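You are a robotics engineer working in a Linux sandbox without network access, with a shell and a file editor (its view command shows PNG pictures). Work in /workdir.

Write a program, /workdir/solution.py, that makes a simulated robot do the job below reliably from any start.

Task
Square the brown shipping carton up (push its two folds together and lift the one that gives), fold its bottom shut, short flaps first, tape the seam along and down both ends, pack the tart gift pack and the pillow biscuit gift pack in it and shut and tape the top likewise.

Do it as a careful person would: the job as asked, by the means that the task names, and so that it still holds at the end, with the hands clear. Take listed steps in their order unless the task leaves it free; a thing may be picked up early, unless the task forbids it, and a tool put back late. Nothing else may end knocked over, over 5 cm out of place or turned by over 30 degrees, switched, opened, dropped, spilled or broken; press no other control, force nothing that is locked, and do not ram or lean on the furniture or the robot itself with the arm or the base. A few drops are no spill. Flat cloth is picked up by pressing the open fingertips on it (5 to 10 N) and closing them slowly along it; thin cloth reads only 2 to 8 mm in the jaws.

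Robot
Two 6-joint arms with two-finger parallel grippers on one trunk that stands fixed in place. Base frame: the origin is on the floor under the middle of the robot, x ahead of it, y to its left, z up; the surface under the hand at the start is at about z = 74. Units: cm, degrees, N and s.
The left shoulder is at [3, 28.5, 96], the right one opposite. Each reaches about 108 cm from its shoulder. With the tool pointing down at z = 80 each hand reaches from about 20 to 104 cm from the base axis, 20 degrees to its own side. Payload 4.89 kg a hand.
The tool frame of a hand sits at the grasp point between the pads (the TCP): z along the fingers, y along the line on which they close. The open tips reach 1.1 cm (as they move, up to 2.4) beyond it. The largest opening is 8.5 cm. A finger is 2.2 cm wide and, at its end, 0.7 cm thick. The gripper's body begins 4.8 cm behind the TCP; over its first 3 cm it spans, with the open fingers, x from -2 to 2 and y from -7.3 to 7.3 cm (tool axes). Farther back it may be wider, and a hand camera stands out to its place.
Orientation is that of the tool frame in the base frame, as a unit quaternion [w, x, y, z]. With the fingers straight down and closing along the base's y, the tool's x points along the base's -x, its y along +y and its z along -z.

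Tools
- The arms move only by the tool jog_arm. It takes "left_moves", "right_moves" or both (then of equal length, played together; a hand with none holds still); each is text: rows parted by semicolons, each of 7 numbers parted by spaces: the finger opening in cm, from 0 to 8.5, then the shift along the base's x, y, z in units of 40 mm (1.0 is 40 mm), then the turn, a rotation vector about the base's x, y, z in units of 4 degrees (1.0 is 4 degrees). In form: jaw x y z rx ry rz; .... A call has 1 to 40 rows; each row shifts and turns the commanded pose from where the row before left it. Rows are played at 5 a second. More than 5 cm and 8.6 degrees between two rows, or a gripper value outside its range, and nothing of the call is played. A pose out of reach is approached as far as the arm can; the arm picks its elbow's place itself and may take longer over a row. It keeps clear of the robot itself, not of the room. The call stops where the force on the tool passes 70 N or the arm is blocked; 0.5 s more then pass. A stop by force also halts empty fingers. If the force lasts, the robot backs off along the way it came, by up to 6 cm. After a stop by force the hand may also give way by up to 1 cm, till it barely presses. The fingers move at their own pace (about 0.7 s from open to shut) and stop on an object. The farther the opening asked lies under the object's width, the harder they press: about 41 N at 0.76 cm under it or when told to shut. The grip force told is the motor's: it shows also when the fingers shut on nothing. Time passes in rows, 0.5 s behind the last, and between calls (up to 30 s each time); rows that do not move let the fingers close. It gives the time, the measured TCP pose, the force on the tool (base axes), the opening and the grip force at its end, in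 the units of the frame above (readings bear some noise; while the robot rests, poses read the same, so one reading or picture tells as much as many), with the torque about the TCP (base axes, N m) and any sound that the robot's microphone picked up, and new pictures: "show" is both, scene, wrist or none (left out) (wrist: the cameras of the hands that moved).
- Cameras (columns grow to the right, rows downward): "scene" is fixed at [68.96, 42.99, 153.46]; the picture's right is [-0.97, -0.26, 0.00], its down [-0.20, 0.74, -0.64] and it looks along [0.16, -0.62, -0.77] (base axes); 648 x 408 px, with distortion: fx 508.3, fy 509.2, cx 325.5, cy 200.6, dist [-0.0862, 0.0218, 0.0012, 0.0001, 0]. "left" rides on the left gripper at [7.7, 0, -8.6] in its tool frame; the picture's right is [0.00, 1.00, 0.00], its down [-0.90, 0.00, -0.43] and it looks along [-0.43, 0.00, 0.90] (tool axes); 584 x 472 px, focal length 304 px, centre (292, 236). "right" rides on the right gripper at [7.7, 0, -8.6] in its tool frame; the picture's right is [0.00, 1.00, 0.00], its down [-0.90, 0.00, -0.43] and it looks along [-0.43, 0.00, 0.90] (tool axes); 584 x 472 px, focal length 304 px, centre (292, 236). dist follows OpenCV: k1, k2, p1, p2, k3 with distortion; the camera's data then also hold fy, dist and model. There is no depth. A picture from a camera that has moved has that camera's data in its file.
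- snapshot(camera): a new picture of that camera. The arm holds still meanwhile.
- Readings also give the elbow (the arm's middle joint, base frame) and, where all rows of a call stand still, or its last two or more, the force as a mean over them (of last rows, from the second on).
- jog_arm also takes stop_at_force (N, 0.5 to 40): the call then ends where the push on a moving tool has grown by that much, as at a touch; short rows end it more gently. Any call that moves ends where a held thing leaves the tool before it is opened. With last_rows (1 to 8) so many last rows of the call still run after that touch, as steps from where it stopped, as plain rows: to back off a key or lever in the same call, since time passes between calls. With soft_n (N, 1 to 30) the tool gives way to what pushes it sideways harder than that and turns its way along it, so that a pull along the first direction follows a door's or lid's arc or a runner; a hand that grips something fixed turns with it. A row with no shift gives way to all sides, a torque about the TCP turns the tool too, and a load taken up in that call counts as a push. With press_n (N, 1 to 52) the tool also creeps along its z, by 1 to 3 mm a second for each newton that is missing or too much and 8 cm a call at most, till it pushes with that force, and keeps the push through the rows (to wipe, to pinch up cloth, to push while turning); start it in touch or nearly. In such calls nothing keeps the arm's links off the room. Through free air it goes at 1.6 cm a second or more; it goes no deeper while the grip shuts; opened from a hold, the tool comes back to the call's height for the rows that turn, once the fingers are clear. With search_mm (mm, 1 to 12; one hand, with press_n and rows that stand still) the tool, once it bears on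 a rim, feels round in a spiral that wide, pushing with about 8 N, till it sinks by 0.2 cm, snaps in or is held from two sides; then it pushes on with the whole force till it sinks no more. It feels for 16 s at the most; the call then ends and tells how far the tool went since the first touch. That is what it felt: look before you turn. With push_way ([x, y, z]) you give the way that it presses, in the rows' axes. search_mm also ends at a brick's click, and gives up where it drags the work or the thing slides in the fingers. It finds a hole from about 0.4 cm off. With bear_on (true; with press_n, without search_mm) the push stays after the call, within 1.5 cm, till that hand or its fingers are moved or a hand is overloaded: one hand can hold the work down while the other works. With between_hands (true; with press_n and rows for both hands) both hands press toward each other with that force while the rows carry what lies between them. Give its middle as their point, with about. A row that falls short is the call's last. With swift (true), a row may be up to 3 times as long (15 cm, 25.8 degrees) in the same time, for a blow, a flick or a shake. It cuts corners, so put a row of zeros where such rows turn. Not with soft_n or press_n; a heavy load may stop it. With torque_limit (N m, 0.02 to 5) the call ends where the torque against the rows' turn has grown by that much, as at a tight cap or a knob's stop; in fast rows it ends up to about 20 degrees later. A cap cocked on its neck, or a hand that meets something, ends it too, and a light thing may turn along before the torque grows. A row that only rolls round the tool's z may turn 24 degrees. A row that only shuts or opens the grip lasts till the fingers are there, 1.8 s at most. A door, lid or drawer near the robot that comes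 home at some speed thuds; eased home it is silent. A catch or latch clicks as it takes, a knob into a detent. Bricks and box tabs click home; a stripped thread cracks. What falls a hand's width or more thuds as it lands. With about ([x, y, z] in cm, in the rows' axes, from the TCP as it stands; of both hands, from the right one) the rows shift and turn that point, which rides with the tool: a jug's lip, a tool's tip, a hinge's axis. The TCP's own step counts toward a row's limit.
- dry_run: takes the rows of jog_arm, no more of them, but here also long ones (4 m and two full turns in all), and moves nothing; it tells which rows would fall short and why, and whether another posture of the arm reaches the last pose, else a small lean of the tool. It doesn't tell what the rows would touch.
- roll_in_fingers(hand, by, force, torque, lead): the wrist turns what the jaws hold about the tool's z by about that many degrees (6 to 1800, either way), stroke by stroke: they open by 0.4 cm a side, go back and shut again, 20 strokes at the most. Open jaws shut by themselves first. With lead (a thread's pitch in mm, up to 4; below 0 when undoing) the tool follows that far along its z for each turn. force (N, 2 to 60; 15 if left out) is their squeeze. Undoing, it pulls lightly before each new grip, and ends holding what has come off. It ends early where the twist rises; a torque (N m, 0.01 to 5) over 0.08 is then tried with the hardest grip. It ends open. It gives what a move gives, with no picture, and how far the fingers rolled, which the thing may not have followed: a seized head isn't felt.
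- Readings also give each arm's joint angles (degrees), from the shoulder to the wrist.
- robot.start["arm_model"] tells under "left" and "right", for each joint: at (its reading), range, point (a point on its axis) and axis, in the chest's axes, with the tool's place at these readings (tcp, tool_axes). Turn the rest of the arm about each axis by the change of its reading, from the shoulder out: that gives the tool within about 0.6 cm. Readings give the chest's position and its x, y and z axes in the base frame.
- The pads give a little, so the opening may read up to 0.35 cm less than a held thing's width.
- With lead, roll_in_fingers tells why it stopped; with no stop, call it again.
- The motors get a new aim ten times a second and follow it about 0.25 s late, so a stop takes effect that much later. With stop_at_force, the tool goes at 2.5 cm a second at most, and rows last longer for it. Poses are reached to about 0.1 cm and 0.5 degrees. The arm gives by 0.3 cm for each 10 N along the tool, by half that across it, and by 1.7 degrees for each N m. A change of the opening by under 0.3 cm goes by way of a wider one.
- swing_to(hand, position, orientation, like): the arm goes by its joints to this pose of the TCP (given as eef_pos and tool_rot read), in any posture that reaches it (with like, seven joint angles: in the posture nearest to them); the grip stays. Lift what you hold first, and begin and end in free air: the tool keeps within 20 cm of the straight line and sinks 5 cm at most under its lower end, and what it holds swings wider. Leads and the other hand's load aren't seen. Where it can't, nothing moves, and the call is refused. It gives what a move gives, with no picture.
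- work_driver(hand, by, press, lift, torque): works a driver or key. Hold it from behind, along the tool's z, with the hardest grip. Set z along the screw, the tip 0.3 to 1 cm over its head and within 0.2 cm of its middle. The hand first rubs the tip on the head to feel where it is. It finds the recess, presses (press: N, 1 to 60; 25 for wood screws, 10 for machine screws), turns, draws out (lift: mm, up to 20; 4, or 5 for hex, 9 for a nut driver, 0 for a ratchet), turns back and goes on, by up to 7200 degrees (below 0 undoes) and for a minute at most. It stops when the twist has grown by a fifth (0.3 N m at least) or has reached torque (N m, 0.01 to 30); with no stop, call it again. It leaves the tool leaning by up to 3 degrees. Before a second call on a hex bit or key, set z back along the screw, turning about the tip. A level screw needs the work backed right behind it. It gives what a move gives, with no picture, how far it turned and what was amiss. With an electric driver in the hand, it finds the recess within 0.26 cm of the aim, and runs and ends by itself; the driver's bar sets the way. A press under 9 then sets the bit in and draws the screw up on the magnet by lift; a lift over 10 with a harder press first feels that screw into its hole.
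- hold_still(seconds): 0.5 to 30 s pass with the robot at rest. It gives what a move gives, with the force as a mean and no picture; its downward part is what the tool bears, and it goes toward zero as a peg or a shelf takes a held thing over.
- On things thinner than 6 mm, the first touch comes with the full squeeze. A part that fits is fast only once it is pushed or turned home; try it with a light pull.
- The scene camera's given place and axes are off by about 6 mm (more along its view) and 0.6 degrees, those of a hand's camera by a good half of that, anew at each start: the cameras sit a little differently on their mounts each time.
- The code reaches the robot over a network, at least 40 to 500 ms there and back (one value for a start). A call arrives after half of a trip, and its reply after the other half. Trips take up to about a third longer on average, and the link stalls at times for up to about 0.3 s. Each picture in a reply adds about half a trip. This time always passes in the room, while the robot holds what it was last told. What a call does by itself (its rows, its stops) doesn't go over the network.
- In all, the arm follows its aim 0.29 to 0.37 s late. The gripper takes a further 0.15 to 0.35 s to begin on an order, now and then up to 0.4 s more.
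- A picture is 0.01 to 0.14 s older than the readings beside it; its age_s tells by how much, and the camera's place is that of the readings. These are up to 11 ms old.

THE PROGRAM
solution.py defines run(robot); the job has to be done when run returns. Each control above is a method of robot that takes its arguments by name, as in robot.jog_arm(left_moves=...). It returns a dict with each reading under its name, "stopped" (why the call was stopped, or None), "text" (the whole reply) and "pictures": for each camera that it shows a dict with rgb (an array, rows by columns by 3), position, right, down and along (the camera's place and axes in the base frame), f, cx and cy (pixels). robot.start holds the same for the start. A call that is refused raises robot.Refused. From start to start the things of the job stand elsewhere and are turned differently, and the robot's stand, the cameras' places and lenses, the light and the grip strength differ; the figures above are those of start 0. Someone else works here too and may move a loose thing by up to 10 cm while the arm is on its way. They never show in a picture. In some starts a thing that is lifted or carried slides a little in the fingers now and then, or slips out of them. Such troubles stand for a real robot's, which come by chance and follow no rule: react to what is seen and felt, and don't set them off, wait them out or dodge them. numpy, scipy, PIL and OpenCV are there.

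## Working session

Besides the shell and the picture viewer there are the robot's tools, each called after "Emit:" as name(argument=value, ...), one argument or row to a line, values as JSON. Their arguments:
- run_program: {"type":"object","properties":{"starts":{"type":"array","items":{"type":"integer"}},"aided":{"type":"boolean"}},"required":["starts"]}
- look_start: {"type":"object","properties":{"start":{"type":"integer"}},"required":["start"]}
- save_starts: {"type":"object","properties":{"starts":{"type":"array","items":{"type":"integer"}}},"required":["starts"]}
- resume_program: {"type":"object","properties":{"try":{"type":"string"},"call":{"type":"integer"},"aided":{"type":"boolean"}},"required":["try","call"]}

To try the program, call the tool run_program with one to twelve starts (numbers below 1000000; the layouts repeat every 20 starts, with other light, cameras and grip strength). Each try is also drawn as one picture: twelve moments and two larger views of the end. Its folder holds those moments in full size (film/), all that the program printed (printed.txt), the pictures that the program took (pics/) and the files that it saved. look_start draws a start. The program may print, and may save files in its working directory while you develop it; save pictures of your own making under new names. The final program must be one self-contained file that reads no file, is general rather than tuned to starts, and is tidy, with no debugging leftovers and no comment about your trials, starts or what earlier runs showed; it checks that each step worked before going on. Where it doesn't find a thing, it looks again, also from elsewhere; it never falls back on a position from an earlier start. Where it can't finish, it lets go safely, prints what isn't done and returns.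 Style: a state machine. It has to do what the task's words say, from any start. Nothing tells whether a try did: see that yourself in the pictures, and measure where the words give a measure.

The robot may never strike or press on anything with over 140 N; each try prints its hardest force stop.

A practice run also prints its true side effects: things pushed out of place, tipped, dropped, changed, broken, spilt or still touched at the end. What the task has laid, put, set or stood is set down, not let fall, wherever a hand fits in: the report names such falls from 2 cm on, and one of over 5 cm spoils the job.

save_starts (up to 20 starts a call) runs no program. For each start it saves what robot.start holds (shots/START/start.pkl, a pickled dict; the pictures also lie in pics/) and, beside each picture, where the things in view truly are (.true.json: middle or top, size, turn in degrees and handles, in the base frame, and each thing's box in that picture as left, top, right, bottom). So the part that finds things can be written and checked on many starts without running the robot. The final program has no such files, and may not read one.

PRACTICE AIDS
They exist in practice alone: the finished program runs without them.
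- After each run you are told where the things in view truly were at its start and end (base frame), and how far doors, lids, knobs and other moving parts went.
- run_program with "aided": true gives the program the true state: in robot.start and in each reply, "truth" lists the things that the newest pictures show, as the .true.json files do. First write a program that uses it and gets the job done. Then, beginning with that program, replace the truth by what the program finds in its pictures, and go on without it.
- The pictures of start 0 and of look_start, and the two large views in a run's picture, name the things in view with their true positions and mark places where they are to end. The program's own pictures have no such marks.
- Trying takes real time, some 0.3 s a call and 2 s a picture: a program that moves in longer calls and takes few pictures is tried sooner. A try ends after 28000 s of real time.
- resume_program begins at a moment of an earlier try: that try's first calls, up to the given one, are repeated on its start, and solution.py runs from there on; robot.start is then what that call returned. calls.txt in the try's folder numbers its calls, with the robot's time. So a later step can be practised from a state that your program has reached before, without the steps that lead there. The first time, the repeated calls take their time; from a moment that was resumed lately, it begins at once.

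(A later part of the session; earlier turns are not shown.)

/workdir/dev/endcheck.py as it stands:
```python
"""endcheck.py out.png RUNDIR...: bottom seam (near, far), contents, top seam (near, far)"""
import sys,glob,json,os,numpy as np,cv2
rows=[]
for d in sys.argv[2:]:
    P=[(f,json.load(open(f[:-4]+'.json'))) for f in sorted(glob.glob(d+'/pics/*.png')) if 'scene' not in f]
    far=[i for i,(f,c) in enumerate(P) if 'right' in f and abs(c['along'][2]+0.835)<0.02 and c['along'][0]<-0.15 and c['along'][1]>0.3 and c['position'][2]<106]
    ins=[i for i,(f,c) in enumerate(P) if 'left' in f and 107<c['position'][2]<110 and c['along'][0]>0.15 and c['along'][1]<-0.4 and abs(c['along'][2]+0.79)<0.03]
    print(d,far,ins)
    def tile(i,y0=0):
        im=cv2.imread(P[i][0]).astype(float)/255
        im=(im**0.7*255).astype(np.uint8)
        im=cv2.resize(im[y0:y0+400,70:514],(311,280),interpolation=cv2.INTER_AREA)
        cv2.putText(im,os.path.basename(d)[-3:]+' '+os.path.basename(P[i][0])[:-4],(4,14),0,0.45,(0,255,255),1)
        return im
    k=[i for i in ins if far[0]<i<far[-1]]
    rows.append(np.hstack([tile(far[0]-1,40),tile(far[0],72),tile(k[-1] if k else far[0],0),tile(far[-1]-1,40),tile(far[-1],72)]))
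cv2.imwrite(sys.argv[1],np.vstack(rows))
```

View /workdir/v/e1.png

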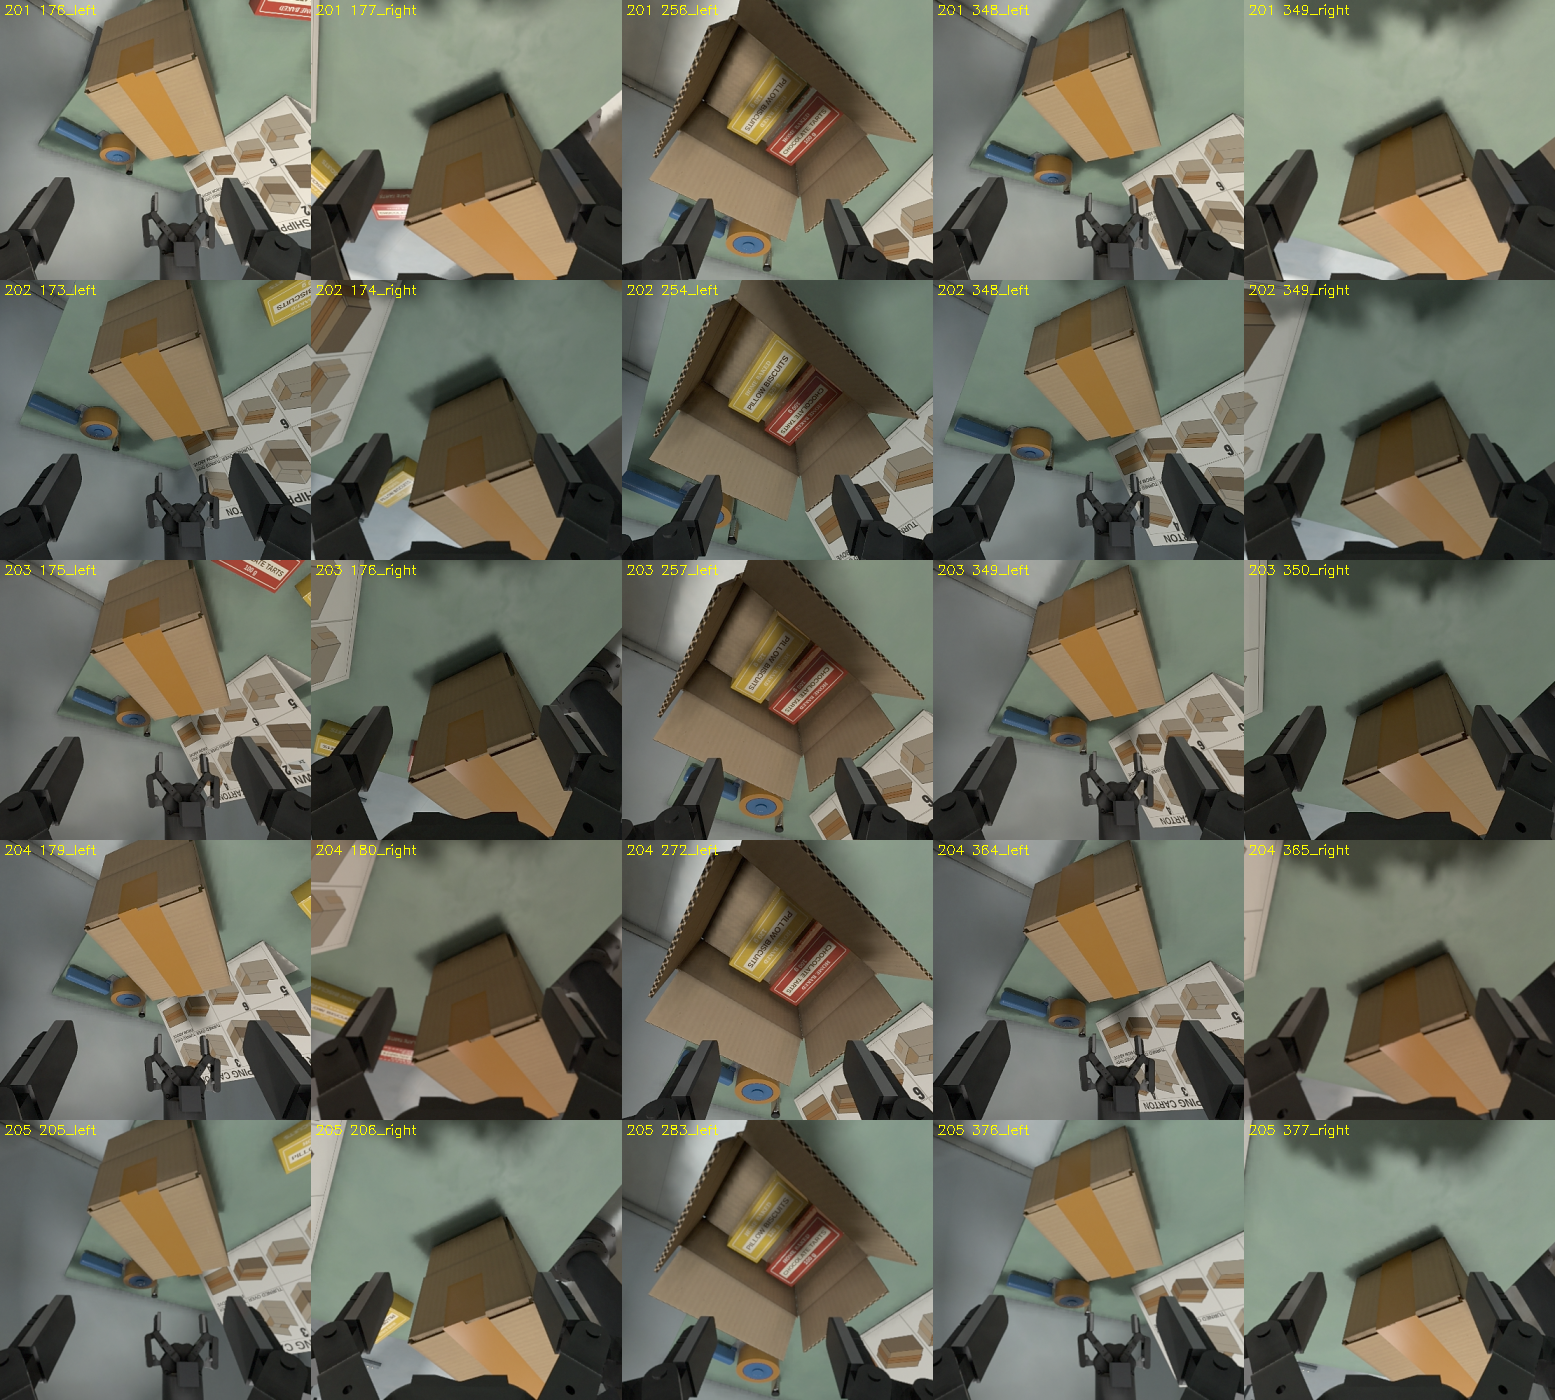

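View /workdir/v/e2.png

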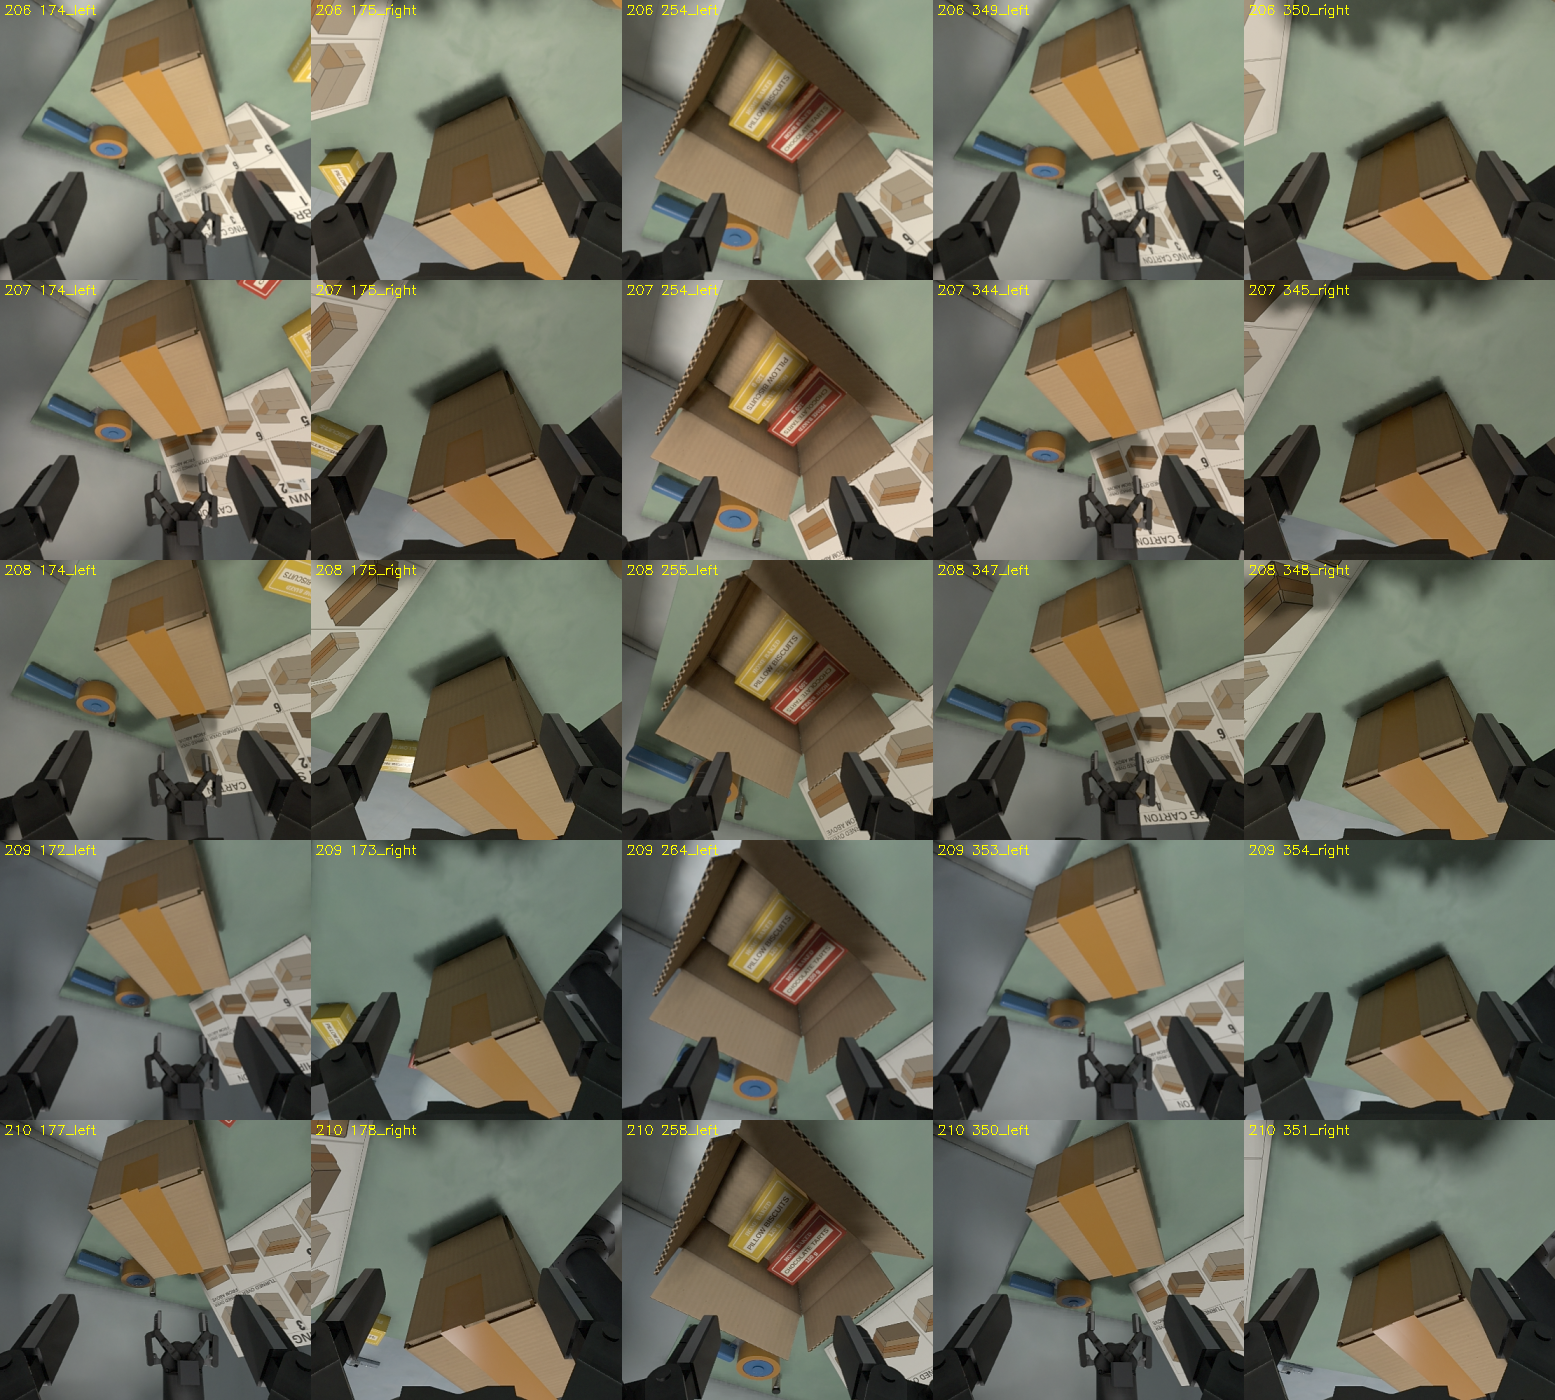

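Emit:
run_program(
  starts=[211,212,213,214,215,216,217,218,219,220],
)

```text
start 211: the program ran to its end; ended at 822 s after 314 calls; force stops 0; side effects: none; picture: runs/048_start211/film.png
truly, at the start (base frame, cm): brown shipping carton middle [60.9, -6.2, 74.2], turned -71.0 degrees; tart gift pack middle [59.3, 15.3, 75.9], turned 84.0 degrees; brown shipping carton inside top [56.6, -7.6, 81.3], turned -71.0 degrees; pillow biscuit gift pack middle [83.4, 13.9, 75.9], turned 75.0 degrees; brown shipping carton back bottom flap middle [57.1, -22.2, 75.1], turned to 0.0 degrees (shut 90.0, open 0.0); blue tape gun middle [64.3, -39.5, 76.9], turned 2.0 degrees; brown shipping carton back wall middle [65.3, -19.4, 75.1], turned to 178.0 degrees (shut 90.0, open 0.0); brown shipping carton back top flap middle [73.5, -16.7, 75.1], turned to 0.0 degrees (shut 90.0, open 0.0); brown shipping carton front bottom flap middle [52.7, -8.9, 74.2], turned to 0.0 degrees (shut 90.0, open 0.0); brown shipping carton left bottom flap middle [52.1, -6.0, 74.8], turned to 0.0 degrees (shut 90.0, open 0.0); brown shipping carton left wall middle [59.9, -3.3, 74.8], turned to 2.0 degrees (shut 90.0, open 0.0); brown shipping carton front top flap middle [69.0, -3.4, 74.2], turned to 0.0 degrees (shut 90.0, open 0.0); brown shipping carton left top flap middle [67.7, -0.7, 74.8], turned to 0.0 degrees (shut 90.0, open 0.0); carton leaflet middle [99.6, -18.2, 87.3], turned -79.0 degrees
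truly, at the end (base frame, cm): brown shipping carton middle [63.4, -13.2, 79.2], turned 155.0 degrees; brown shipping carton left wall middle [75.5, -10.9, 79.2], turned to 89.2 degrees (shut 90.0, open 0.0); brown shipping carton left top flap middle [72.3, -9.5, 83.9], turned to 90.0 degrees (shut 90.0, open 0.0); brown shipping carton right top flap middle [60.3, -3.9, 83.9], turned to 90.0 degrees (shut 90.0, open 0.0); carton leaflet middle [99.6, -18.2, 87.3], turned -79.0 degrees; brown shipping carton front top flap middle [64.8, -10.0, 84.3], turned to 90.2 degrees (shut 90.0, open 0.0); brown shipping carton back top flap middle [67.7, -3.4, 84.3], turned to 90.3 degrees (shut 90.0, open 0.0); brown shipping carton right wall middle [57.0, -2.4, 79.2], turned to 89.2 degrees (shut 90.0, open 0.0); brown shipping carton back wall middle [69.2, -0.1, 79.2], turned to 90.8 degrees (shut 90.0, open 0.0); brown shipping carton right bottom flap middle [60.3, -3.9, 74.5], turned to 89.7 degrees (shut 90.0, open 0.0); blue tape gun middle [63.9, -39.4, 76.9], turned -8.0 degrees
truly, parts that move: brown shipping carton back bottom flap turns from 90 (shut) to 0 (open) degrees: 0 at the start, -1.5 to 90.3 on the way, 90 at the end; brown shipping carton back wall turns from 90 (shut) to 0 (open) degrees: 178 at the start, 45 to 178 on the way, 90.8 at the end; brown shipping carton back top flap turns from 90 (shut) to 0 (open) degrees: 0 at the start, -56.4 to 90.3 on the way, 90.3 at the end; brown shipping carton front bottom flap turns from 90 (shut) to 0 (open) degrees: 0 at the start, -1.5 to 90.3 on the way, 90 at the end; brown shipping carton left bottom flap turns from 90 (shut) to 0 (open) degrees: 0 at the start, -28.1 to 144.5 on the way, 89.7 at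 the end; brown shipping carton left wall turns from 90 (shut) to 0 (open) degrees: 2 at the start, 2 to 135 on the way, 89.2 at the end; brown shipping carton front top flap turns from 90 (shut) to 0 (open) degrees: 0 at the start, -52.5 to 90.3 on the way, 90.2 at the end; brown shipping carton left top flap turns from 90 (shut) to 0 (open) degrees: 0 at the start, 0 to 137.3 on the way, 90 at the end
take pack: the pillow pack is no longer where it was seen
The carton is packed and taped shut.

start 212: the program ran to its end; ended at 872 s after 299 calls; force stops 0; side effects: none; picture: runs/048_start212/film.png
truly, at the start (base frame, cm): brown shipping carton middle [81.9, -6.7, 74.2], turned -69.0 degrees; tart gift pack middle [64.7, 12.2, 75.9], turned 125.0 degrees; brown shipping carton inside top [77.8, -8.3, 81.3], turned -69.0 degrees; pillow biscuit gift pack middle [91.6, 14.9, 75.9], turned -8.0 degrees; brown shipping carton front bottom flap middle [73.9, -9.8, 74.2], turned to 0.0 degrees (shut 90.0, open 0.0); brown shipping carton left bottom flap middle [73.2, -6.9, 74.8], turned to 0.0 degrees (shut 90.0, open 0.0); brown shipping carton back bottom flap middle [78.9, -22.9, 75.1], turned to 0.0 degrees (shut 90.0, open 0.0); blue tape gun middle [74.3, -39.5, 76.9], turned 2.0 degrees; brown shipping carton left wall middle [80.8, -3.9, 74.8], turned to 2.0 degrees (shut 90.0, open 0.0); brown shipping carton left top flap middle [88.5, -0.9, 74.8], turned to 0.0 degrees (shut 90.0, open 0.0)
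truly, at the end (base frame, cm): brown shipping carton middle [64.6, -13.9, 79.2], turned 154.0 degrees; brown shipping carton left top flap middle [73.7, -10.4, 83.9], turned to 90.0 degrees (shut 90.0, open 0.0); brown shipping carton left wall middle [76.9, -11.9, 79.2], turned to 89.5 degrees (shut 90.0, open 0.0); brown shipping carton right top flap middle [61.8, -4.4, 83.9], turned to 90.0 degrees (shut 90.0, open 0.0); brown shipping carton front top flap middle [66.2, -10.7, 84.3], turned to 90.3 degrees (shut 90.0, open 0.0); brown shipping carton back top flap middle [69.3, -4.1, 84.3], turned to 90.3 degrees (shut 90.0, open 0.0); brown shipping carton right wall middle [58.6, -2.9, 79.2], turned to 89.5 degrees (shut 90.0, open 0.0); blue tape gun middle [74.3, -40.3, 76.9], turned -8.0 degrees; brown shipping carton back wall middle [70.9, -0.9, 79.2], turned to 90.5 degrees (shut 90.0, open 0.0); carton leaflet middle [114.0, -6.6, 87.3], turned -91.0 degrees
truly, parts that move: brown shipping carton front bottom flap turns from 90 (shut) to 0 (open) degrees: 0 at the start, 0 to 90.3 on the way, 90 at the end; brown shipping carton left bottom flap turns from 90 (shut) to 0 (open) degrees: 0 at the start, -26.8 to 142.4 on the way, 89.7 at the end; brown shipping carton back bottom flap turns from 90 (shut) to 0 (open) degrees: 0 at the start, -0.1 to 90.3 on the way, 90 at the end; brown shipping carton left wall turns from 90 (shut) to 0 (open) degrees: 2 at the start, 2 to 135 on the way, 89.5 at the end; brown shipping carton left top flap turns from 90 (shut) to 0 (open) degrees: 0 at the start, 0 to 136.2 on the way, 90 at the end; brown shipping carton front top flap turns from 90 (shut) to 0 (open) degrees: 0 at the start, -54 to 90.3 on the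 way, 90.3 at the end; brown shipping carton back wall turns from 90 (shut) to 0 (open) degrees: 178 at the start, 45 to 178 on the way, 90.5 at the end; brown shipping carton back top flap turns from 90 (shut) to 0 (open) degrees: 0 at the start, -54.7 to 90.3 on the way, 90.3 at the end
The carton is packed and taped shut.

start 213: the program ran to its end; ended at 997 s after 308 calls; force stops 0; side effects: none; picture: runs/048_start213/film.png
truly, at the start (base frame, cm): brown shipping carton middle [72.4, -16.4, 74.2], turned -84.0 degrees; tart gift pack middle [70.9, 6.0, 75.9], turned 141.0 degrees; brown shipping carton inside top [68.0, -16.9, 81.3], turned -84.0 degrees; pillow biscuit gift pack middle [95.9, 4.2, 75.9], turned 25.0 degrees; brown shipping carton back bottom flap middle [65.2, -31.2, 75.1], turned to 0.0 degrees (shut 90.0, open 0.0); brown shipping carton back wall middle [73.8, -30.3, 75.1], turned to 178.0 degrees (shut 90.0, open 0.0); brown shipping carton front bottom flap middle [63.8, -17.3, 74.2], turned to 0.0 degrees (shut 90.0, open 0.0); brown shipping carton left bottom flap middle [63.9, -14.2, 74.8], turned to 0.0 degrees (shut 90.0, open 0.0); brown shipping carton left wall middle [72.1, -13.4, 74.8], turned to 2.0 degrees (shut 90.0, open 0.0); brown shipping carton back top flap middle [82.4, -29.5, 75.1], turned to 0.0 degrees (shut 90.0, open 0.0); brown shipping carton front top flap middle [81.0, -15.5, 74.2], turned to 0.0 degrees (shut 90.0, open 0.0); blue tape gun middle [74.3, -49.5, 76.9], turned 2.0 degrees; brown shipping carton left top flap middle [80.3, -12.6, 74.8], turned to 0.0 degrees (shut 90.0, open 0.0); carton leaflet middle [107.1, -29.7, 87.3], turned -104.0 degrees
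truly, at the end (base frame, cm): brown shipping carton middle [64.1, -22.6, 79.2], turned 150.0 degrees; brown shipping carton left top flap middle [73.4, -19.7, 83.9], turned to 90.0 degrees (shut 90.0, open 0.0); brown shipping carton left wall middle [76.5, -21.4, 79.2], turned to 89.2 degrees (shut 90.0, open 0.0); brown shipping carton right top flap middle [62.0, -13.0, 83.9], turned to 90.0 degrees (shut 90.0, open 0.0); brown shipping carton front top flap middle [65.9, -19.5, 84.3], turned to 90.3 degrees (shut 90.0, open 0.0); brown shipping carton back top flap middle [69.4, -13.2, 84.3], turned to 90.3 degrees (shut 90.0, open 0.0); brown shipping carton right wall middle [58.9, -11.2, 79.2], turned to 89.2 degrees (shut 90.0, open 0.0); blue tape gun middle [74.2, -50.2, 76.9], turned -8.0 degrees; brown shipping carton back wall middle [71.2, -10.1, 79.2], turned to 90.8 degrees (shut 90.0, open 0.0); carton leaflet middle [107.1, -29.7, 87.3], turned -104.0 degrees
truly, parts that move: brown shipping carton back bottom flap turns from 90 (shut) to 0 (open) degrees: 0 at the start, -0.2 to 90.3 on the way, 90 at the end; brown shipping carton back wall turns from 90 (shut) to 0 (open) degrees: 178 at the start, 45 to 178 on the way, 90.8 at the end; brown shipping carton front bottom flap turns from 90 (shut) to 0 (open) degrees: 0 at the start, 0 to 90.3 on the way, 90 at the end; brown shipping carton left bottom flap turns from 90 (shut) to 0 (open) degrees: 0 at the start, -26.9 to 142.8 on the way, 89.7 at the end; brown shipping carton left wall turns from 90 (shut) to 0 (open) degrees: 2 at the start, 2 to 135 on the way, 89.2 at the end; brown shipping carton back top flap turns from 90 (shut) to 0 (open) degrees: 0 at the start, -54.5 to 90.3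 on the way, 90.3 at the end; brown shipping carton front top flap turns from 90 (shut) to 0 (open) degrees: 0 at the start, -55 to 90.3 on the way, 90.3 at the end; brown shipping carton left top flap turns from 90 (shut) to 0 (open) degrees: 0 at the start, 0 to 136.7 on the way, 90 at the end
The carton is packed and taped shut.

start 214: the program ran to its end; ended at 960 s after 316 calls; force stops 0; side effects: none; picture: runs/048_start214/film.png
truly, at the start (base frame, cm): brown shipping carton middle [74.1, -11.4, 74.2], turned -94.0 degrees; tart gift pack middle [74.3, 9.2, 75.9], turned -20.0 degrees; brown shipping carton inside top [69.7, -11.1, 81.3], turned -94.0 degrees; pillow biscuit gift pack middle [92.2, 9.7, 75.9], turned 128.0 degrees; brown shipping carton back wall middle [73.0, -25.3, 75.1], turned to 178.0 degrees (shut 90.0, open 0.0); brown shipping carton back bottom flap middle [64.4, -24.7, 75.1], turned to 0.0 degrees (shut 90.0, open 0.0); blue tape gun middle [79.3, -44.5, 76.9], turned 2.0 degrees; brown shipping carton back top flap middle [81.6, -26.0, 75.1], turned to 0.0 degrees (shut 90.0, open 0.0); brown shipping carton front bottom flap middle [65.5, -10.7, 74.2], turned to 0.0 degrees (shut 90.0, open 0.0); brown shipping carton left wall middle [74.3, -8.4, 74.8], turned to 2.0 degrees (shut 90.0, open 0.0); brown shipping carton left bottom flap middle [66.1, -7.8, 74.8], turned to 0.0 degrees (shut 90.0, open 0.0); brown shipping carton front top flap middle [82.7, -12.1, 74.2], turned to 0.0 degrees (shut 90.0, open 0.0); brown shipping carton left top flap middle [82.6, -9.0, 74.8], turned to 0.0 degrees (shut 90.0, open 0.0)
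truly, at the end (base frame, cm): brown shipping carton middle [69.1, -17.5, 79.2], turned 147.0 degrees; brown shipping carton left top flap middle [78.5, -15.0, 83.9], turned to 90.0 degrees (shut 90.0, open 0.0); brown shipping carton left wall middle [81.5, -16.9, 79.2], turned to 89.1 degrees (shut 90.0, open 0.0); brown shipping carton right top flap middle [67.4, -7.8, 83.9], turned to 90.0 degrees (shut 90.0, open 0.0); brown shipping carton front top flap middle [71.0, -14.5, 84.3], turned to 90.3 degrees (shut 90.0, open 0.0); brown shipping carton back top flap middle [74.8, -8.3, 84.3], turned to 90.3 degrees (shut 90.0, open 0.0); brown shipping carton right wall middle [64.4, -5.9, 79.2], turned to 89.1 degrees (shut 90.0, open 0.0); blue tape gun middle [81.0, -44.6, 76.9], turned -8.0 degrees; brown shipping carton back wall middle [76.8, -5.3, 79.2], turned to 90.9 degrees (shut 90.0, open 0.0); carton leaflet middle [117.6, -15.2, 87.3], turned -90.0 degrees
truly, parts that move: brown shipping carton back wall turns from 90 (shut) to 0 (open) degrees: 178 at the start, 45 to 178 on the way, 90.9 at the end; brown shipping carton back bottom flap turns from 90 (shut) to 0 (open) degrees: 0 at the start, -0.1 to 90.3 on the way, 90 at the end; brown shipping carton back top flap turns from 90 (shut) to 0 (open) degrees: 0 at the start, -54.1 to 90.3 on the way, 90.3 at the end; brown shipping carton front bottom flap turns from 90 (shut) to 0 (open) degrees: 0 at the start, 0 to 90.3 on the way, 90 at the end; brown shipping carton left wall turns from 90 (shut) to 0 (open) degrees: 2 at the start, 2 to 135 on the way, 89.1 at the end; brown shipping carton left bottom flap turns from 90 (shut) to 0 (open) degrees: 0 at the start, -26.4 to 143.8 on the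 way, 89.7 at the end; brown shipping carton front top flap turns from 90 (shut) to 0 (open) degrees: 0 at the start, -53.5 to 90.3 on the way, 90.3 at the end; brown shipping carton left top flap turns from 90 (shut) to 0 (open) degrees: 0 at the start, 0 to 136.4 on the way, 90 at the end
The carton is packed and taped shut.

start 215: the program ran to its end; ended at 980 s after 327 calls; force stops 0; side effects: none; picture: runs/048_start215/film.png
truly, at the start (base frame, cm): brown shipping carton middle [63.1, -1.3, 74.2], turned -87.0 degrees; tart gift pack middle [71.2, 16.2, 75.9], turned -14.0 degrees; brown shipping carton inside top [58.7, -1.5, 81.3], turned -87.0 degrees; pillow biscuit gift pack middle [86.6, 9.4, 75.9], turned 25.0 degrees; brown shipping carton back bottom flap middle [55.3, -15.7, 75.1], turned to 0.0 degrees (shut 90.0, open 0.0); brown shipping carton back wall middle [63.9, -15.3, 75.1], turned to 178.0 degrees (shut 90.0, open 0.0); brown shipping carton back top flap middle [72.5, -14.8, 75.1], turned to 0.0 degrees (shut 90.0, open 0.0); blue tape gun middle [69.3, -39.5, 76.9], turned 2.0 degrees; brown shipping carton front bottom flap middle [54.5, -1.8, 74.2], turned to 0.0 degrees (shut 90.0, open 0.0); brown shipping carton left bottom flap middle [54.8, 1.3, 74.8], turned to 0.0 degrees (shut 90.0, open 0.0); brown shipping carton left wall middle [63.0, 1.7, 74.8], turned to 2.0 degrees (shut 90.0, open 0.0); brown shipping carton front top flap middle [71.8, -0.8, 74.2], turned to 0.0 degrees (shut 90.0, open 0.0); brown shipping carton left top flap middle [71.2, 2.1, 74.8], turned to 0.0 degrees (shut 90.0, open 0.0)
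truly, at the end (base frame, cm): brown shipping carton middle [63.5, -13.7, 79.2], turned 155.0 degrees; tart gift pack middle [71.5, -9.6, 76.6], turned 64.0 degrees; brown shipping carton left top flap middle [72.5, -10.0, 83.9], turned to 90.0 degrees (shut 90.0, open 0.0); brown shipping carton left wall middle [75.8, -11.5, 79.2], turned to 89.8 degrees (shut 90.0, open 0.0); brown shipping carton right top flap middle [60.6, -4.4, 83.9], turned to 90.0 degrees (shut 90.0, open 0.0); brown shipping carton front top flap middle [65.0, -10.5, 84.3], turned to 90.3 degrees (shut 90.0, open 0.0); brown shipping carton back top flap middle [68.1, -3.9, 84.3], turned to 90.3 degrees (shut 90.0, open 0.0); brown shipping carton right wall middle [57.3, -2.9, 79.2], turned to 89.8 degrees (shut 90.0, open 0.0); brown shipping carton back wall middle [69.6, -0.7, 79.2], turned to 90.2 degrees (shut 90.0, open 0.0); blue tape gun middle [69.4, -39.7, 76.9], turned -8.0 degrees; carton leaflet middle [106.3, -12.5, 87.3], turned -89.0 degrees
truly, parts that move: brown shipping carton back bottom flap turns from 90 (shut) to 0 (open) degrees: 0 at the start, -1.5 to 90.3 on the way, 90 at the end; brown shipping carton back wall turns from 90 (shut) to 0 (open) degrees: 178 at the start, 45 to 178 on the way, 90.2 at the end; brown shipping carton back top flap turns from 90 (shut) to 0 (open) degrees: 0 at the start, -53.2 to 90.3 on the way, 90.3 at the end; brown shipping carton front bottom flap turns from 90 (shut) to 0 (open) degrees: 0 at the start, -1.5 to 90.3 on the way, 90 at the end; brown shipping carton left bottom flap turns from 90 (shut) to 0 (open) degrees: 0 at the start, -26.7 to 146 on the way, 89.7 at the end; brown shipping carton left wall turns from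 90 (shut) to 0 (open) degrees: 2 at the start, 2 to 135 on the way, 89.8 at the end; brown shipping carton front top flap turns from 90 (shut) to 0 (open) degrees: 0 at the start, -53.5 to 90.3 on the way, 90.3 at the end; brown shipping carton left top flap turns from 90 (shut) to 0 (open) degrees: 0 at the start, 0 to 135.2 on the way, 90 at the end
take pack: the tart pack is no longer where it was seen
put pack: the pillow pack has left the fingers
check pack: the pillow pack does not show in the carton
The carton is packed and taped shut.

start 216: the program ran to its end; ended at 890 s after 299 calls; force stops 0; side effects: none; picture: runs/048_start216/film.png
truly, at the start (base frame, cm): brown shipping carton middle [74.9, -10.6, 74.2], turned -96.0 degrees; tart gift pack middle [69.6, 9.6, 75.9], turned 93.0 degrees; brown shipping carton inside top [70.4, -10.1, 81.3], turned -96.0 degrees; pillow biscuit gift pack middle [92.8, 10.7, 75.9], turned 161.0 degrees; brown shipping carton back bottom flap middle [64.8, -23.6, 75.1], turned to 0.0 degrees (shut 90.0, open 0.0); brown shipping carton back wall middle [73.4, -24.5, 75.1], turned to 178.0 degrees (shut 90.0, open 0.0); brown shipping carton front bottom flap middle [66.3, -9.7, 74.2], turned to 0.0 degrees (shut 90.0, open 0.0); brown shipping carton left bottom flap middle [67.0, -6.7, 74.8], turned to 0.0 degrees (shut 90.0, open 0.0); brown shipping carton back top flap middle [82.0, -25.4, 75.1], turned to 0.0 degrees (shut 90.0, open 0.0); brown shipping carton left wall middle [75.2, -7.6, 74.8], turned to 2.0 degrees (shut 90.0, open 0.0); blue tape gun middle [79.3, -44.5, 76.9], turned 2.0 degrees; brown shipping carton front top flap middle [83.4, -11.5, 74.2], turned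 to 0.0 degrees (shut 90.0, open 0.0); brown shipping carton left top flap middle [83.4, -8.4, 74.8], turned to 0.0 degrees (shut 90.0, open 0.0)
truly, at the end (base frame, cm): brown shipping carton middle [67.9, -17.8, 79.2], turned 147.0 degrees; brown shipping carton left top flap middle [77.2, -15.3, 83.9], turned to 90.0 degrees (shut 90.0, open 0.0); brown shipping carton left wall middle [80.3, -17.2, 79.2], turned to 89.5 degrees (shut 90.0, open 0.0); brown shipping carton right top flap middle [66.1, -8.2, 83.9], turned to 90.0 degrees (shut 90.0, open 0.0); brown shipping carton front top flap middle [69.8, -14.8, 84.3], turned to 90.3 degrees (shut 90.0, open 0.0); brown shipping carton back top flap middle [73.6, -8.7, 84.3], turned to 90.3 degrees (shut 90.0, open 0.0); brown shipping carton right wall middle [63.1, -6.3, 79.2], turned to 89.5 degrees (shut 90.0, open 0.0); blue tape gun middle [78.9, -44.9, 76.9], turned -8.0 degrees; brown shipping carton back wall middle [75.5, -5.7, 79.2], turned to 90.5 degrees (shut 90.0, open 0.0); carton leaflet middle [115.0, -25.0, 87.3], turned -99.0 degrees
truly, parts that move: brown shipping carton back bottom flap turns from 90 (shut) to 0 (open) degrees: 0 at the start, -0.1 to 90.3 on the way, 90 at the end; brown shipping carton back wall turns from 90 (shut) to 0 (open) degrees: 178 at the start, 45 to 178 on the way, 90.5 at the end; brown shipping carton front bottom flap turns from 90 (shut) to 0 (open) degrees: 0 at the start, 0 to 90.3 on the way, 90 at the end; brown shipping carton left bottom flap turns from 90 (shut) to 0 (open) degrees: 0 at the start, -27.8 to 143.6 on the way, 89.7 at the end; brown shipping carton back top flap turns from 90 (shut) to 0 (open) degrees: 0 at the start,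 -54.1 to 90.3 on the way, 90.3 at the end; brown shipping carton left wall turns from 90 (shut) to 0 (open) degrees: 2 at the start, 2 to 135 on the way, 89.5 at the end; brown shipping carton front top flap turns from 90 (shut) to 0 (open) degrees: 0 at the start, -54.5 to 90.3 on the way, 90.3 at the end; brown shipping carton left top flap turns from 90 (shut) to 0 (open) degrees: 0 at the start, 0 to 136.2 on the way, 90 at the end
The carton is packed and taped shut.

start 217: the program ran to its end; ended at 935 s after 320 calls; force stops 0; side effects: none; picture: runs/048_start217/film.png
truly, at the start (base frame, cm): brown shipping carton middle [74.7, -17.0, 74.2], turned -77.0 degrees; tart gift pack middle [67.9, 3.3, 75.9], turned -22.0 degrees; brown shipping carton inside top [70.3, -18.0, 81.3], turned -77.0 degrees; pillow biscuit gift pack middle [86.9, 3.2, 75.9], turned 105.0 degrees; brown shipping carton back bottom flap middle [69.5, -32.6, 75.1], turned to 0.0 degrees (shut 90.0, open 0.0); brown shipping carton front bottom flap middle [66.3, -19.0, 74.2], turned to 0.0 degrees (shut 90.0, open 0.0); brown shipping carton left bottom flap middle [65.9, -16.0, 74.8], turned to 0.0 degrees (shut 90.0, open 0.0); brown shipping carton back wall middle [77.9, -30.6, 75.1], turned to 178.0 degrees (shut 90.0, open 0.0); blue tape gun middle [74.4, -49.5, 76.9], turned 2.0 degrees; brown shipping carton left wall middle [74.0, -14.1, 74.8], turned to 2.0 degrees (shut 90.0, open 0.0); brown shipping carton back top flap middle [86.3, -28.6, 75.1], turned to 0.0 degrees (shut 90.0, open 0.0)
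truly, at the end (base frame, cm): brown shipping carton middle [64.7, -22.5, 79.2], turned 150.0 degrees; brown shipping carton left top flap middle [73.9, -19.5, 83.9], turned to 90.0 degrees (shut 90.0, open 0.0); brown shipping carton left wall middle [77.0, -21.2, 79.2], turned to 89.3 degrees (shut 90.0, open 0.0); brown shipping carton right top flap middle [62.4, -12.9, 83.9], turned to 90.0 degrees (shut 90.0, open 0.0); brown shipping carton front top flap middle [66.4, -19.4, 84.3], turned to 90.3 degrees (shut 90.0, open 0.0); brown shipping carton back top flap middle [69.9, -13.0, 84.3], turned to 90.3 degrees (shut 90.0, open 0.0); brown shipping carton right wall middle [59.3, -11.1, 79.2], turned to 89.3 degrees (shut 90.0, open 0.0); blue tape gun middle [74.1, -49.8, 76.9], turned -8.0 degrees; brown shipping carton back wall middle [71.6, -9.9, 79.2], turned to 90.7 degrees (shut 90.0, open 0.0); carton leaflet middle [113.0, -13.7, 87.3], turned -85.0 degrees
truly, parts that move: brown shipping carton back bottom flap turns from 90 (shut) to 0 (open) degrees: 0 at the start, 0 to 90.3 on the way, 90 at the end; brown shipping carton front bottom flap turns from 90 (shut) to 0 (open) degrees: 0 at the start, 0 to 90.3 on the way, 90 at the end; brown shipping carton left bottom flap turns from 90 (shut) to 0 (open) degrees: 0 at the start, -28.2 to 142.7 on the way, 89.7 at the end; brown shipping carton back wall turns from 90 (shut) to 0 (open) degrees: 178 at the start, 45 to 178 on the way, 90.7 at the end; brown shipping carton left wall turns from 90 (shut) to 0 (open) degrees: 2 at the start, 2 to 135 on the way, 89.3 at the end; brown shipping carton back top flap turns from 90 (shut) to 0 (open) degrees: 0 at the start, -53.9 to 90.3 on the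 way, 90.3 at the end; brown shipping carton left top flap turns from 90 (shut) to 0 (open) degrees: 0 at the start, 0 to 136.2 on the way, 90 at the end; brown shipping carton front top flap turns from 90 (shut) to 0 (open) degrees: 0 at the start, -52.6 to 90.3 on the way, 90.3 at the end
The carton is packed and taped shut.

start 218: the program ran to its end; ended at 870 s after 324 calls; force stops 0; side effects: none; picture: runs/048_start218/film.png
truly, at the start (base frame, cm): brown shipping carton middle [72.3, -9.5, 74.2], turned -92.0 degrees; tart gift pack middle [61.7, 8.8, 75.9], turned -37.0 degrees; brown shipping carton inside top [67.8, -9.3, 81.3], turned -92.0 degrees; pillow biscuit gift pack middle [86.9, 8.5, 75.9], turned 117.0 degrees; brown shipping carton back bottom flap middle [63.3, -23.2, 75.1], turned to 0.0 degrees (shut 90.0, open 0.0); brown shipping carton back wall middle [71.9, -23.4, 75.1], turned to 178.0 degrees (shut 90.0, open 0.0); blue tape gun middle [69.3, -44.5, 76.9], turned 2.0 degrees; brown shipping carton back top flap middle [80.5, -23.7, 75.1], turned to 0.0 degrees (shut 90.0, open 0.0); brown shipping carton front bottom flap middle [63.7, -9.2, 74.2], turned to 0.0 degrees (shut 90.0, open 0.0); brown shipping carton left bottom flap middle [64.1, -6.2, 74.8], turned to 0.0 degrees (shut 90.0, open 0.0); brown shipping carton left wall middle [72.4, -6.5, 74.8], turned to 2.0 degrees (shut 90.0, open 0.0); brown shipping carton front top flap middle [80.9, -9.7, 74.2], turned to 0.0 degrees (shut 90.0, open 0.0); brown shipping carton left top flap middle [80.6, -6.7, 74.8], turned to 0.0 degrees (shut 90.0, open 0.0); carton leaflet middle [100.3, -22.6, 87.3], turned -95.0 degrees
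truly, at the end (base frame, cm): brown shipping carton middle [64.2, -17.9, 79.2], turned 155.0 degrees; brown shipping carton left top flap middle [73.1, -14.1, 83.9], turned to 89.9 degrees (shut 90.0, open 0.0); brown shipping carton left wall middle [76.4, -15.5, 79.2], turned to 89.2 degrees (shut 90.0, open 0.0); brown shipping carton right top flap middle [61.1, -8.5, 83.9], turned to 89.9 degrees (shut 90.0, open 0.0); carton leaflet middle [100.3, -22.6, 87.3], turned -95.0 degrees; brown shipping carton front top flap middle [65.7, -14.6, 84.3], turned to 90.3 degrees (shut 90.0, open 0.0); brown shipping carton back top flap middle [68.6, -8.0, 84.3], turned to 90.3 degrees (shut 90.0, open 0.0); brown shipping carton right wall middle [57.9, -7.0, 79.2], turned to 89.2 degrees (shut 90.0, open 0.0); brown shipping carton back wall middle [70.0, -4.7, 79.2], turned to 90.8 degrees (shut 90.0, open 0.0); blue tape gun middle [69.8, -45.4, 76.9], turned -8.0 degrees
truly, parts that move: brown shipping carton back bottom flap turns from 90 (shut) to 0 (open) degrees: 0 at the start, -0.1 to 90.3 on the way, 90 at the end; brown shipping carton back wall turns from 90 (shut) to 0 (open) degrees: 178 at the start, 45 to 178 on the way, 90.8 at the end; brown shipping carton back top flap turns from 90 (shut) to 0 (open) degrees: 0 at the start, -52.2 to 90.3 on the way, 90.3 at the end; brown shipping carton front bottom flap turns from 90 (shut) to 0 (open) degrees: 0 at the start, 0 to 90.3 on the way, 90 at the end; brown shipping carton left bottom flap turns from 90 (shut) to 0 (open) degrees: 0 at the start, -25.9 to 143.4 on the way, 89.7 at the end; brown shipping carton left wall turns from 90 (shut) to 0 (open) degrees: 2 at the start, 2 to 135 on the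 way, 89.2 at the end; brown shipping carton front top flap turns from 90 (shut) to 0 (open) degrees: 0 at the start, -56.2 to 90.3 on the way, 90.3 at the end; brown shipping carton left top flap turns from 90 (shut) to 0 (open) degrees: 0 at the start, 0 to 136.1 on the way, 89.9 at the end
put pack: the pillow pack has left the fingers
check pack: the pillow pack does not show in the carton
The carton is packed and taped shut.

start 219: the program ran to its end; ended at 941 s after 305 calls; force stops 0; side effects: none; picture: runs/048_start219/film.png
truly, at the start (base frame, cm): brown shipping carton middle [76.4, -8.3, 74.2], turned -91.0 degrees; tart gift pack middle [73.0, 10.5, 75.9], turned 12.0 degrees; brown shipping carton inside top [72.0, -8.2, 81.3], turned -91.0 degrees; pillow biscuit gift pack middle [91.5, 10.1, 75.9], turned 178.0 degrees; brown shipping carton back bottom flap middle [67.5, -22.1, 75.1], turned to 0.0 degrees (shut 90.0, open 0.0); brown shipping carton front bottom flap middle [67.8, -8.2, 74.2], turned to 0.0 degrees (shut 90.0, open 0.0); brown shipping carton left bottom flap middle [68.3, -5.1, 74.8], turned to 0.0 degrees (shut 90.0, open 0.0); brown shipping carton back wall middle [76.1, -22.3, 75.1], turned to 178.0 degrees (shut 90.0, open 0.0); brown shipping carton left wall middle [76.5, -5.3, 74.8], turned to 2.0 degrees (shut 90.0, open 0.0); brown shipping carton back top flap middle [84.7, -22.5, 75.1], turned to 0.0 degrees (shut 90.0, open 0.0); blue tape gun middle [74.3, -44.5, 76.9], turned 2.0 degrees; brown shipping carton front top flap middle [85.1, -8.5, 74.2], turned to 0.0 degrees (shut 90.0, open 0.0); brown shipping carton left top flap middle [84.7, -5.5, 74.8], turned to 0.0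 degrees (shut 90.0, open 0.0)
truly, at the end (base frame, cm): brown shipping carton middle [64.9, -18.5, 79.2], turned 152.0 degrees; brown shipping carton left top flap middle [74.0, -15.3, 83.9], turned to 89.9 degrees (shut 90.0, open 0.0); brown shipping carton left wall middle [77.1, -16.9, 79.2], turned to 89.0 degrees (shut 90.0, open 0.0); brown shipping carton right top flap middle [62.4, -8.9, 83.9], turned to 89.9 degrees (shut 90.0, open 0.0); brown shipping carton front top flap middle [66.6, -15.4, 84.3], turned to 90.2 degrees (shut 90.0, open 0.0); brown shipping carton back top flap middle [69.8, -8.9, 84.3], turned to 90.2 degrees (shut 90.0, open 0.0); brown shipping carton right wall middle [59.2, -7.3, 79.2], turned to 89.0 degrees (shut 90.0, open 0.0); blue tape gun middle [73.8, -44.9, 76.9], turned -8.0 degrees; brown shipping carton back wall middle [71.5, -5.7, 79.2], turned to 91.0 degrees (shut 90.0, open 0.0); carton leaflet middle [111.5, -10.5, 87.3], turned -94.0 degrees
truly, parts that move: brown shipping carton back bottom flap turns from 90 (shut) to 0 (open) degrees: 0 at the start, 0 to 90.3 on the way, 90 at the end; brown shipping carton front bottom flap turns from 90 (shut) to 0 (open) degrees: 0 at the start, 0 to 90.3 on the way, 90 at the end; brown shipping carton left bottom flap turns from 90 (shut) to 0 (open) degrees: 0 at the start, -26.4 to 145.1 on the way, 89.7 at the end; brown shipping carton back wall turns from 90 (shut) to 0 (open) degrees: 178 at the start, 45 to 178 on the way, 91 at the end; brown shipping carton left wall turns from 90 (shut) to 0 (open) degrees: 2 at the start, 2 to 135 on the way, 89 at the end; brown shipping carton back top flap turns from 90 (shut) to 0 (open) degrees: 0 at the start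, -55 to 90.3 on the way, 90.2 at the end; brown shipping carton front top flap turns from 90 (shut) to 0 (open) degrees: 0 at the start, -53.3 to 90.3 on the way, 90.2 at the end; brown shipping carton left top flap turns from 90 (shut) to 0 (open) degrees: 0 at the start, 0 to 137.3 on the way, 89.9 at the end
The carton is packed and taped shut.

start 220: the program ran to its end; ended at 870 s after 315 calls; force stops 0; side effects: none; picture: runs/048_start220/film.png
truly, at the start (base frame, cm): brown shipping carton middle [89.2, -16.5, 74.2], turned -124.0 degrees; tart gift pack middle [71.5, 0.3, 75.9], turned 172.0 degrees; brown shipping carton inside top [85.5, -14.0, 81.3], turned -124.0 degrees; pillow biscuit gift pack middle [93.7, 0.8, 75.9], turned -11.0 degrees; brown shipping carton right bottom flap middle [72.9, -26.0, 74.4], turned to -0.0 degrees (shut 90.0, open 0.0); brown shipping carton back bottom flap middle [74.2, -23.3, 75.1], turned to 0.0 degrees (shut 90.0, open 0.0); brown shipping carton back wall middle [81.4, -28.1, 75.1], turned to 178.0 degrees (shut 90.0, open 0.0); brown shipping carton front bottom flap middle [82.0, -11.7, 74.2], turned to 0.0 degrees (shut 90.0, open 0.0)
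truly, at the end (base frame, cm): brown shipping carton middle [69.1, -21.8, 79.2], turned 145.0 degrees; brown shipping carton left top flap middle [78.6, -19.7, 83.9], turned to 89.9 degrees (shut 90.0, open 0.0); brown shipping carton left wall middle [81.5, -21.8, 79.2], turned to 89.4 degrees (shut 90.0, open 0.0); brown shipping carton right top flap middle [67.8, -12.0, 83.9], turned to 89.9 degrees (shut 90.0, open 0.0); brown shipping carton front top flap middle [71.2, -18.8, 84.3], turned to 90.3 degrees (shut 90.0, open 0.0); brown shipping carton back top flap middle [75.3, -12.9, 84.3], turned to 90.3 degrees (shut 90.0, open 0.0); brown shipping carton right wall middle [64.9, -10.0, 79.2], turned to 89.4 degrees (shut 90.0, open 0.0); blue tape gun middle [79.4, -49.8, 76.9], turned -8.0 degrees; brown shipping carton back wall middle [77.3, -10.0, 79.2], turned to 90.6 degrees (shut 90.0, open 0.0); carton leaflet middle [115.2, -21.5, 87.3], turned -98.0 degrees
truly, parts that move: brown shipping carton right bottom flap turns from 90 (shut) to 0 (open) degrees: -0 at the start, -3.4 to 139.7 on the way, 89.7 at the end; brown shipping carton back bottom flap turns from 90 (shut) to 0 (open) degrees: 0 at the start, -1.4 to 90.3 on the way, 90 at the end; brown shipping carton back wall turns from 90 (shut) to 0 (open) degrees: 178 at the start, 45 to 178 on the way, 90.6 at the end; brown shipping carton front bottom flap turns from 90 (shut) to 0 (open) degrees: 0 at the start, -1.3 to 90.3 on the way, 90 at the end; brown shipping carton left bottom flap turns from 90 (shut) to 0 (open) degrees: 0 at the start, -26.9 to 144.6 on the way, 89.7 at the end; brown shipping carton left wall turns from 90 (shut) to 0 (open) degrees: 2 at the start, 2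 to 135 on the way, 89.4 at the end; brown shipping carton back top flap turns from 90 (shut) to 0 (open) degrees: 0 at the start, -55 to 90.3 on the way, 90.3 at the end; brown shipping carton left top flap turns from 90 (shut) to 0 (open) degrees: 0 at the start, 0 to 135.7 on the way, 89.9 at the end
The carton is packed and taped shut.
```

```bash
cd /workdir; python3 dev/endcheck.py v/e1.png runs/048_start21[1-5]; python3 dev/endcheck.py v/e2.png runs/048_start21[6-9] runs/048_start220; ls runs/048_start215/pics/*.png | xargs -n1 basename | sed -n 48,78p | tr '\n' ' '; echo; ls runs/048_start218/pics/*.png | xargs -n1 basename | sed -n 48,78p | tr '\n' ' '
```

```text
runs/048_start211 [34, 68, 83] [53, 64]
runs/048_start212 [34, 79] [53, 60]
runs/048_start213 [34, 66, 81] [53, 62]
runs/048_start214 [35, 65, 83] [54, 61]
runs/048_start215 [34, 73, 88] [57, 62, 69]
runs/048_start216 [34, 79] [53, 60]
runs/048_start217 [35, 65, 83] [54, 61]
runs/048_start218 [37, 72, 87] [56, 61, 68]
runs/048_start219 [34, 79] [53, 60]
runs/048_start220 [34, 81] [53, 62]
209_right.png 215_left.png 216_right.png 218_left.png 220_left.png 225_left.png 226_right.png 229_left.png 231_left.png 236_right.png 237_left.png 244_left.png 246_left.png 247_right.png 249_left.png 252_left.png 261_left.png 266_left.png 267_right.png 269_left.png 271_left.png 278_right.png 279_left.png 285_left.png 288_left.png 289_right.png 291_left.png 292_right.png 300_left.png 301_right.png 303_left.png 
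208_left.png 209_right.png 212_left.png 213_right.png 218_left.png 219_right.png 221_left.png 224_left.png 229_right.png 230_left.png 237_left.png 239_left.png 240_right.png 242_left.png 245_left.png 254_left.png 259_left.png 260_right.png 262_left.png 264_left.png 270_right.png 271_left.png 277_left.png 279_left.png 280_right.png 283_left.png 284_right.png 292_left.png 293_right.png 295_left.png 299_left.png 
```

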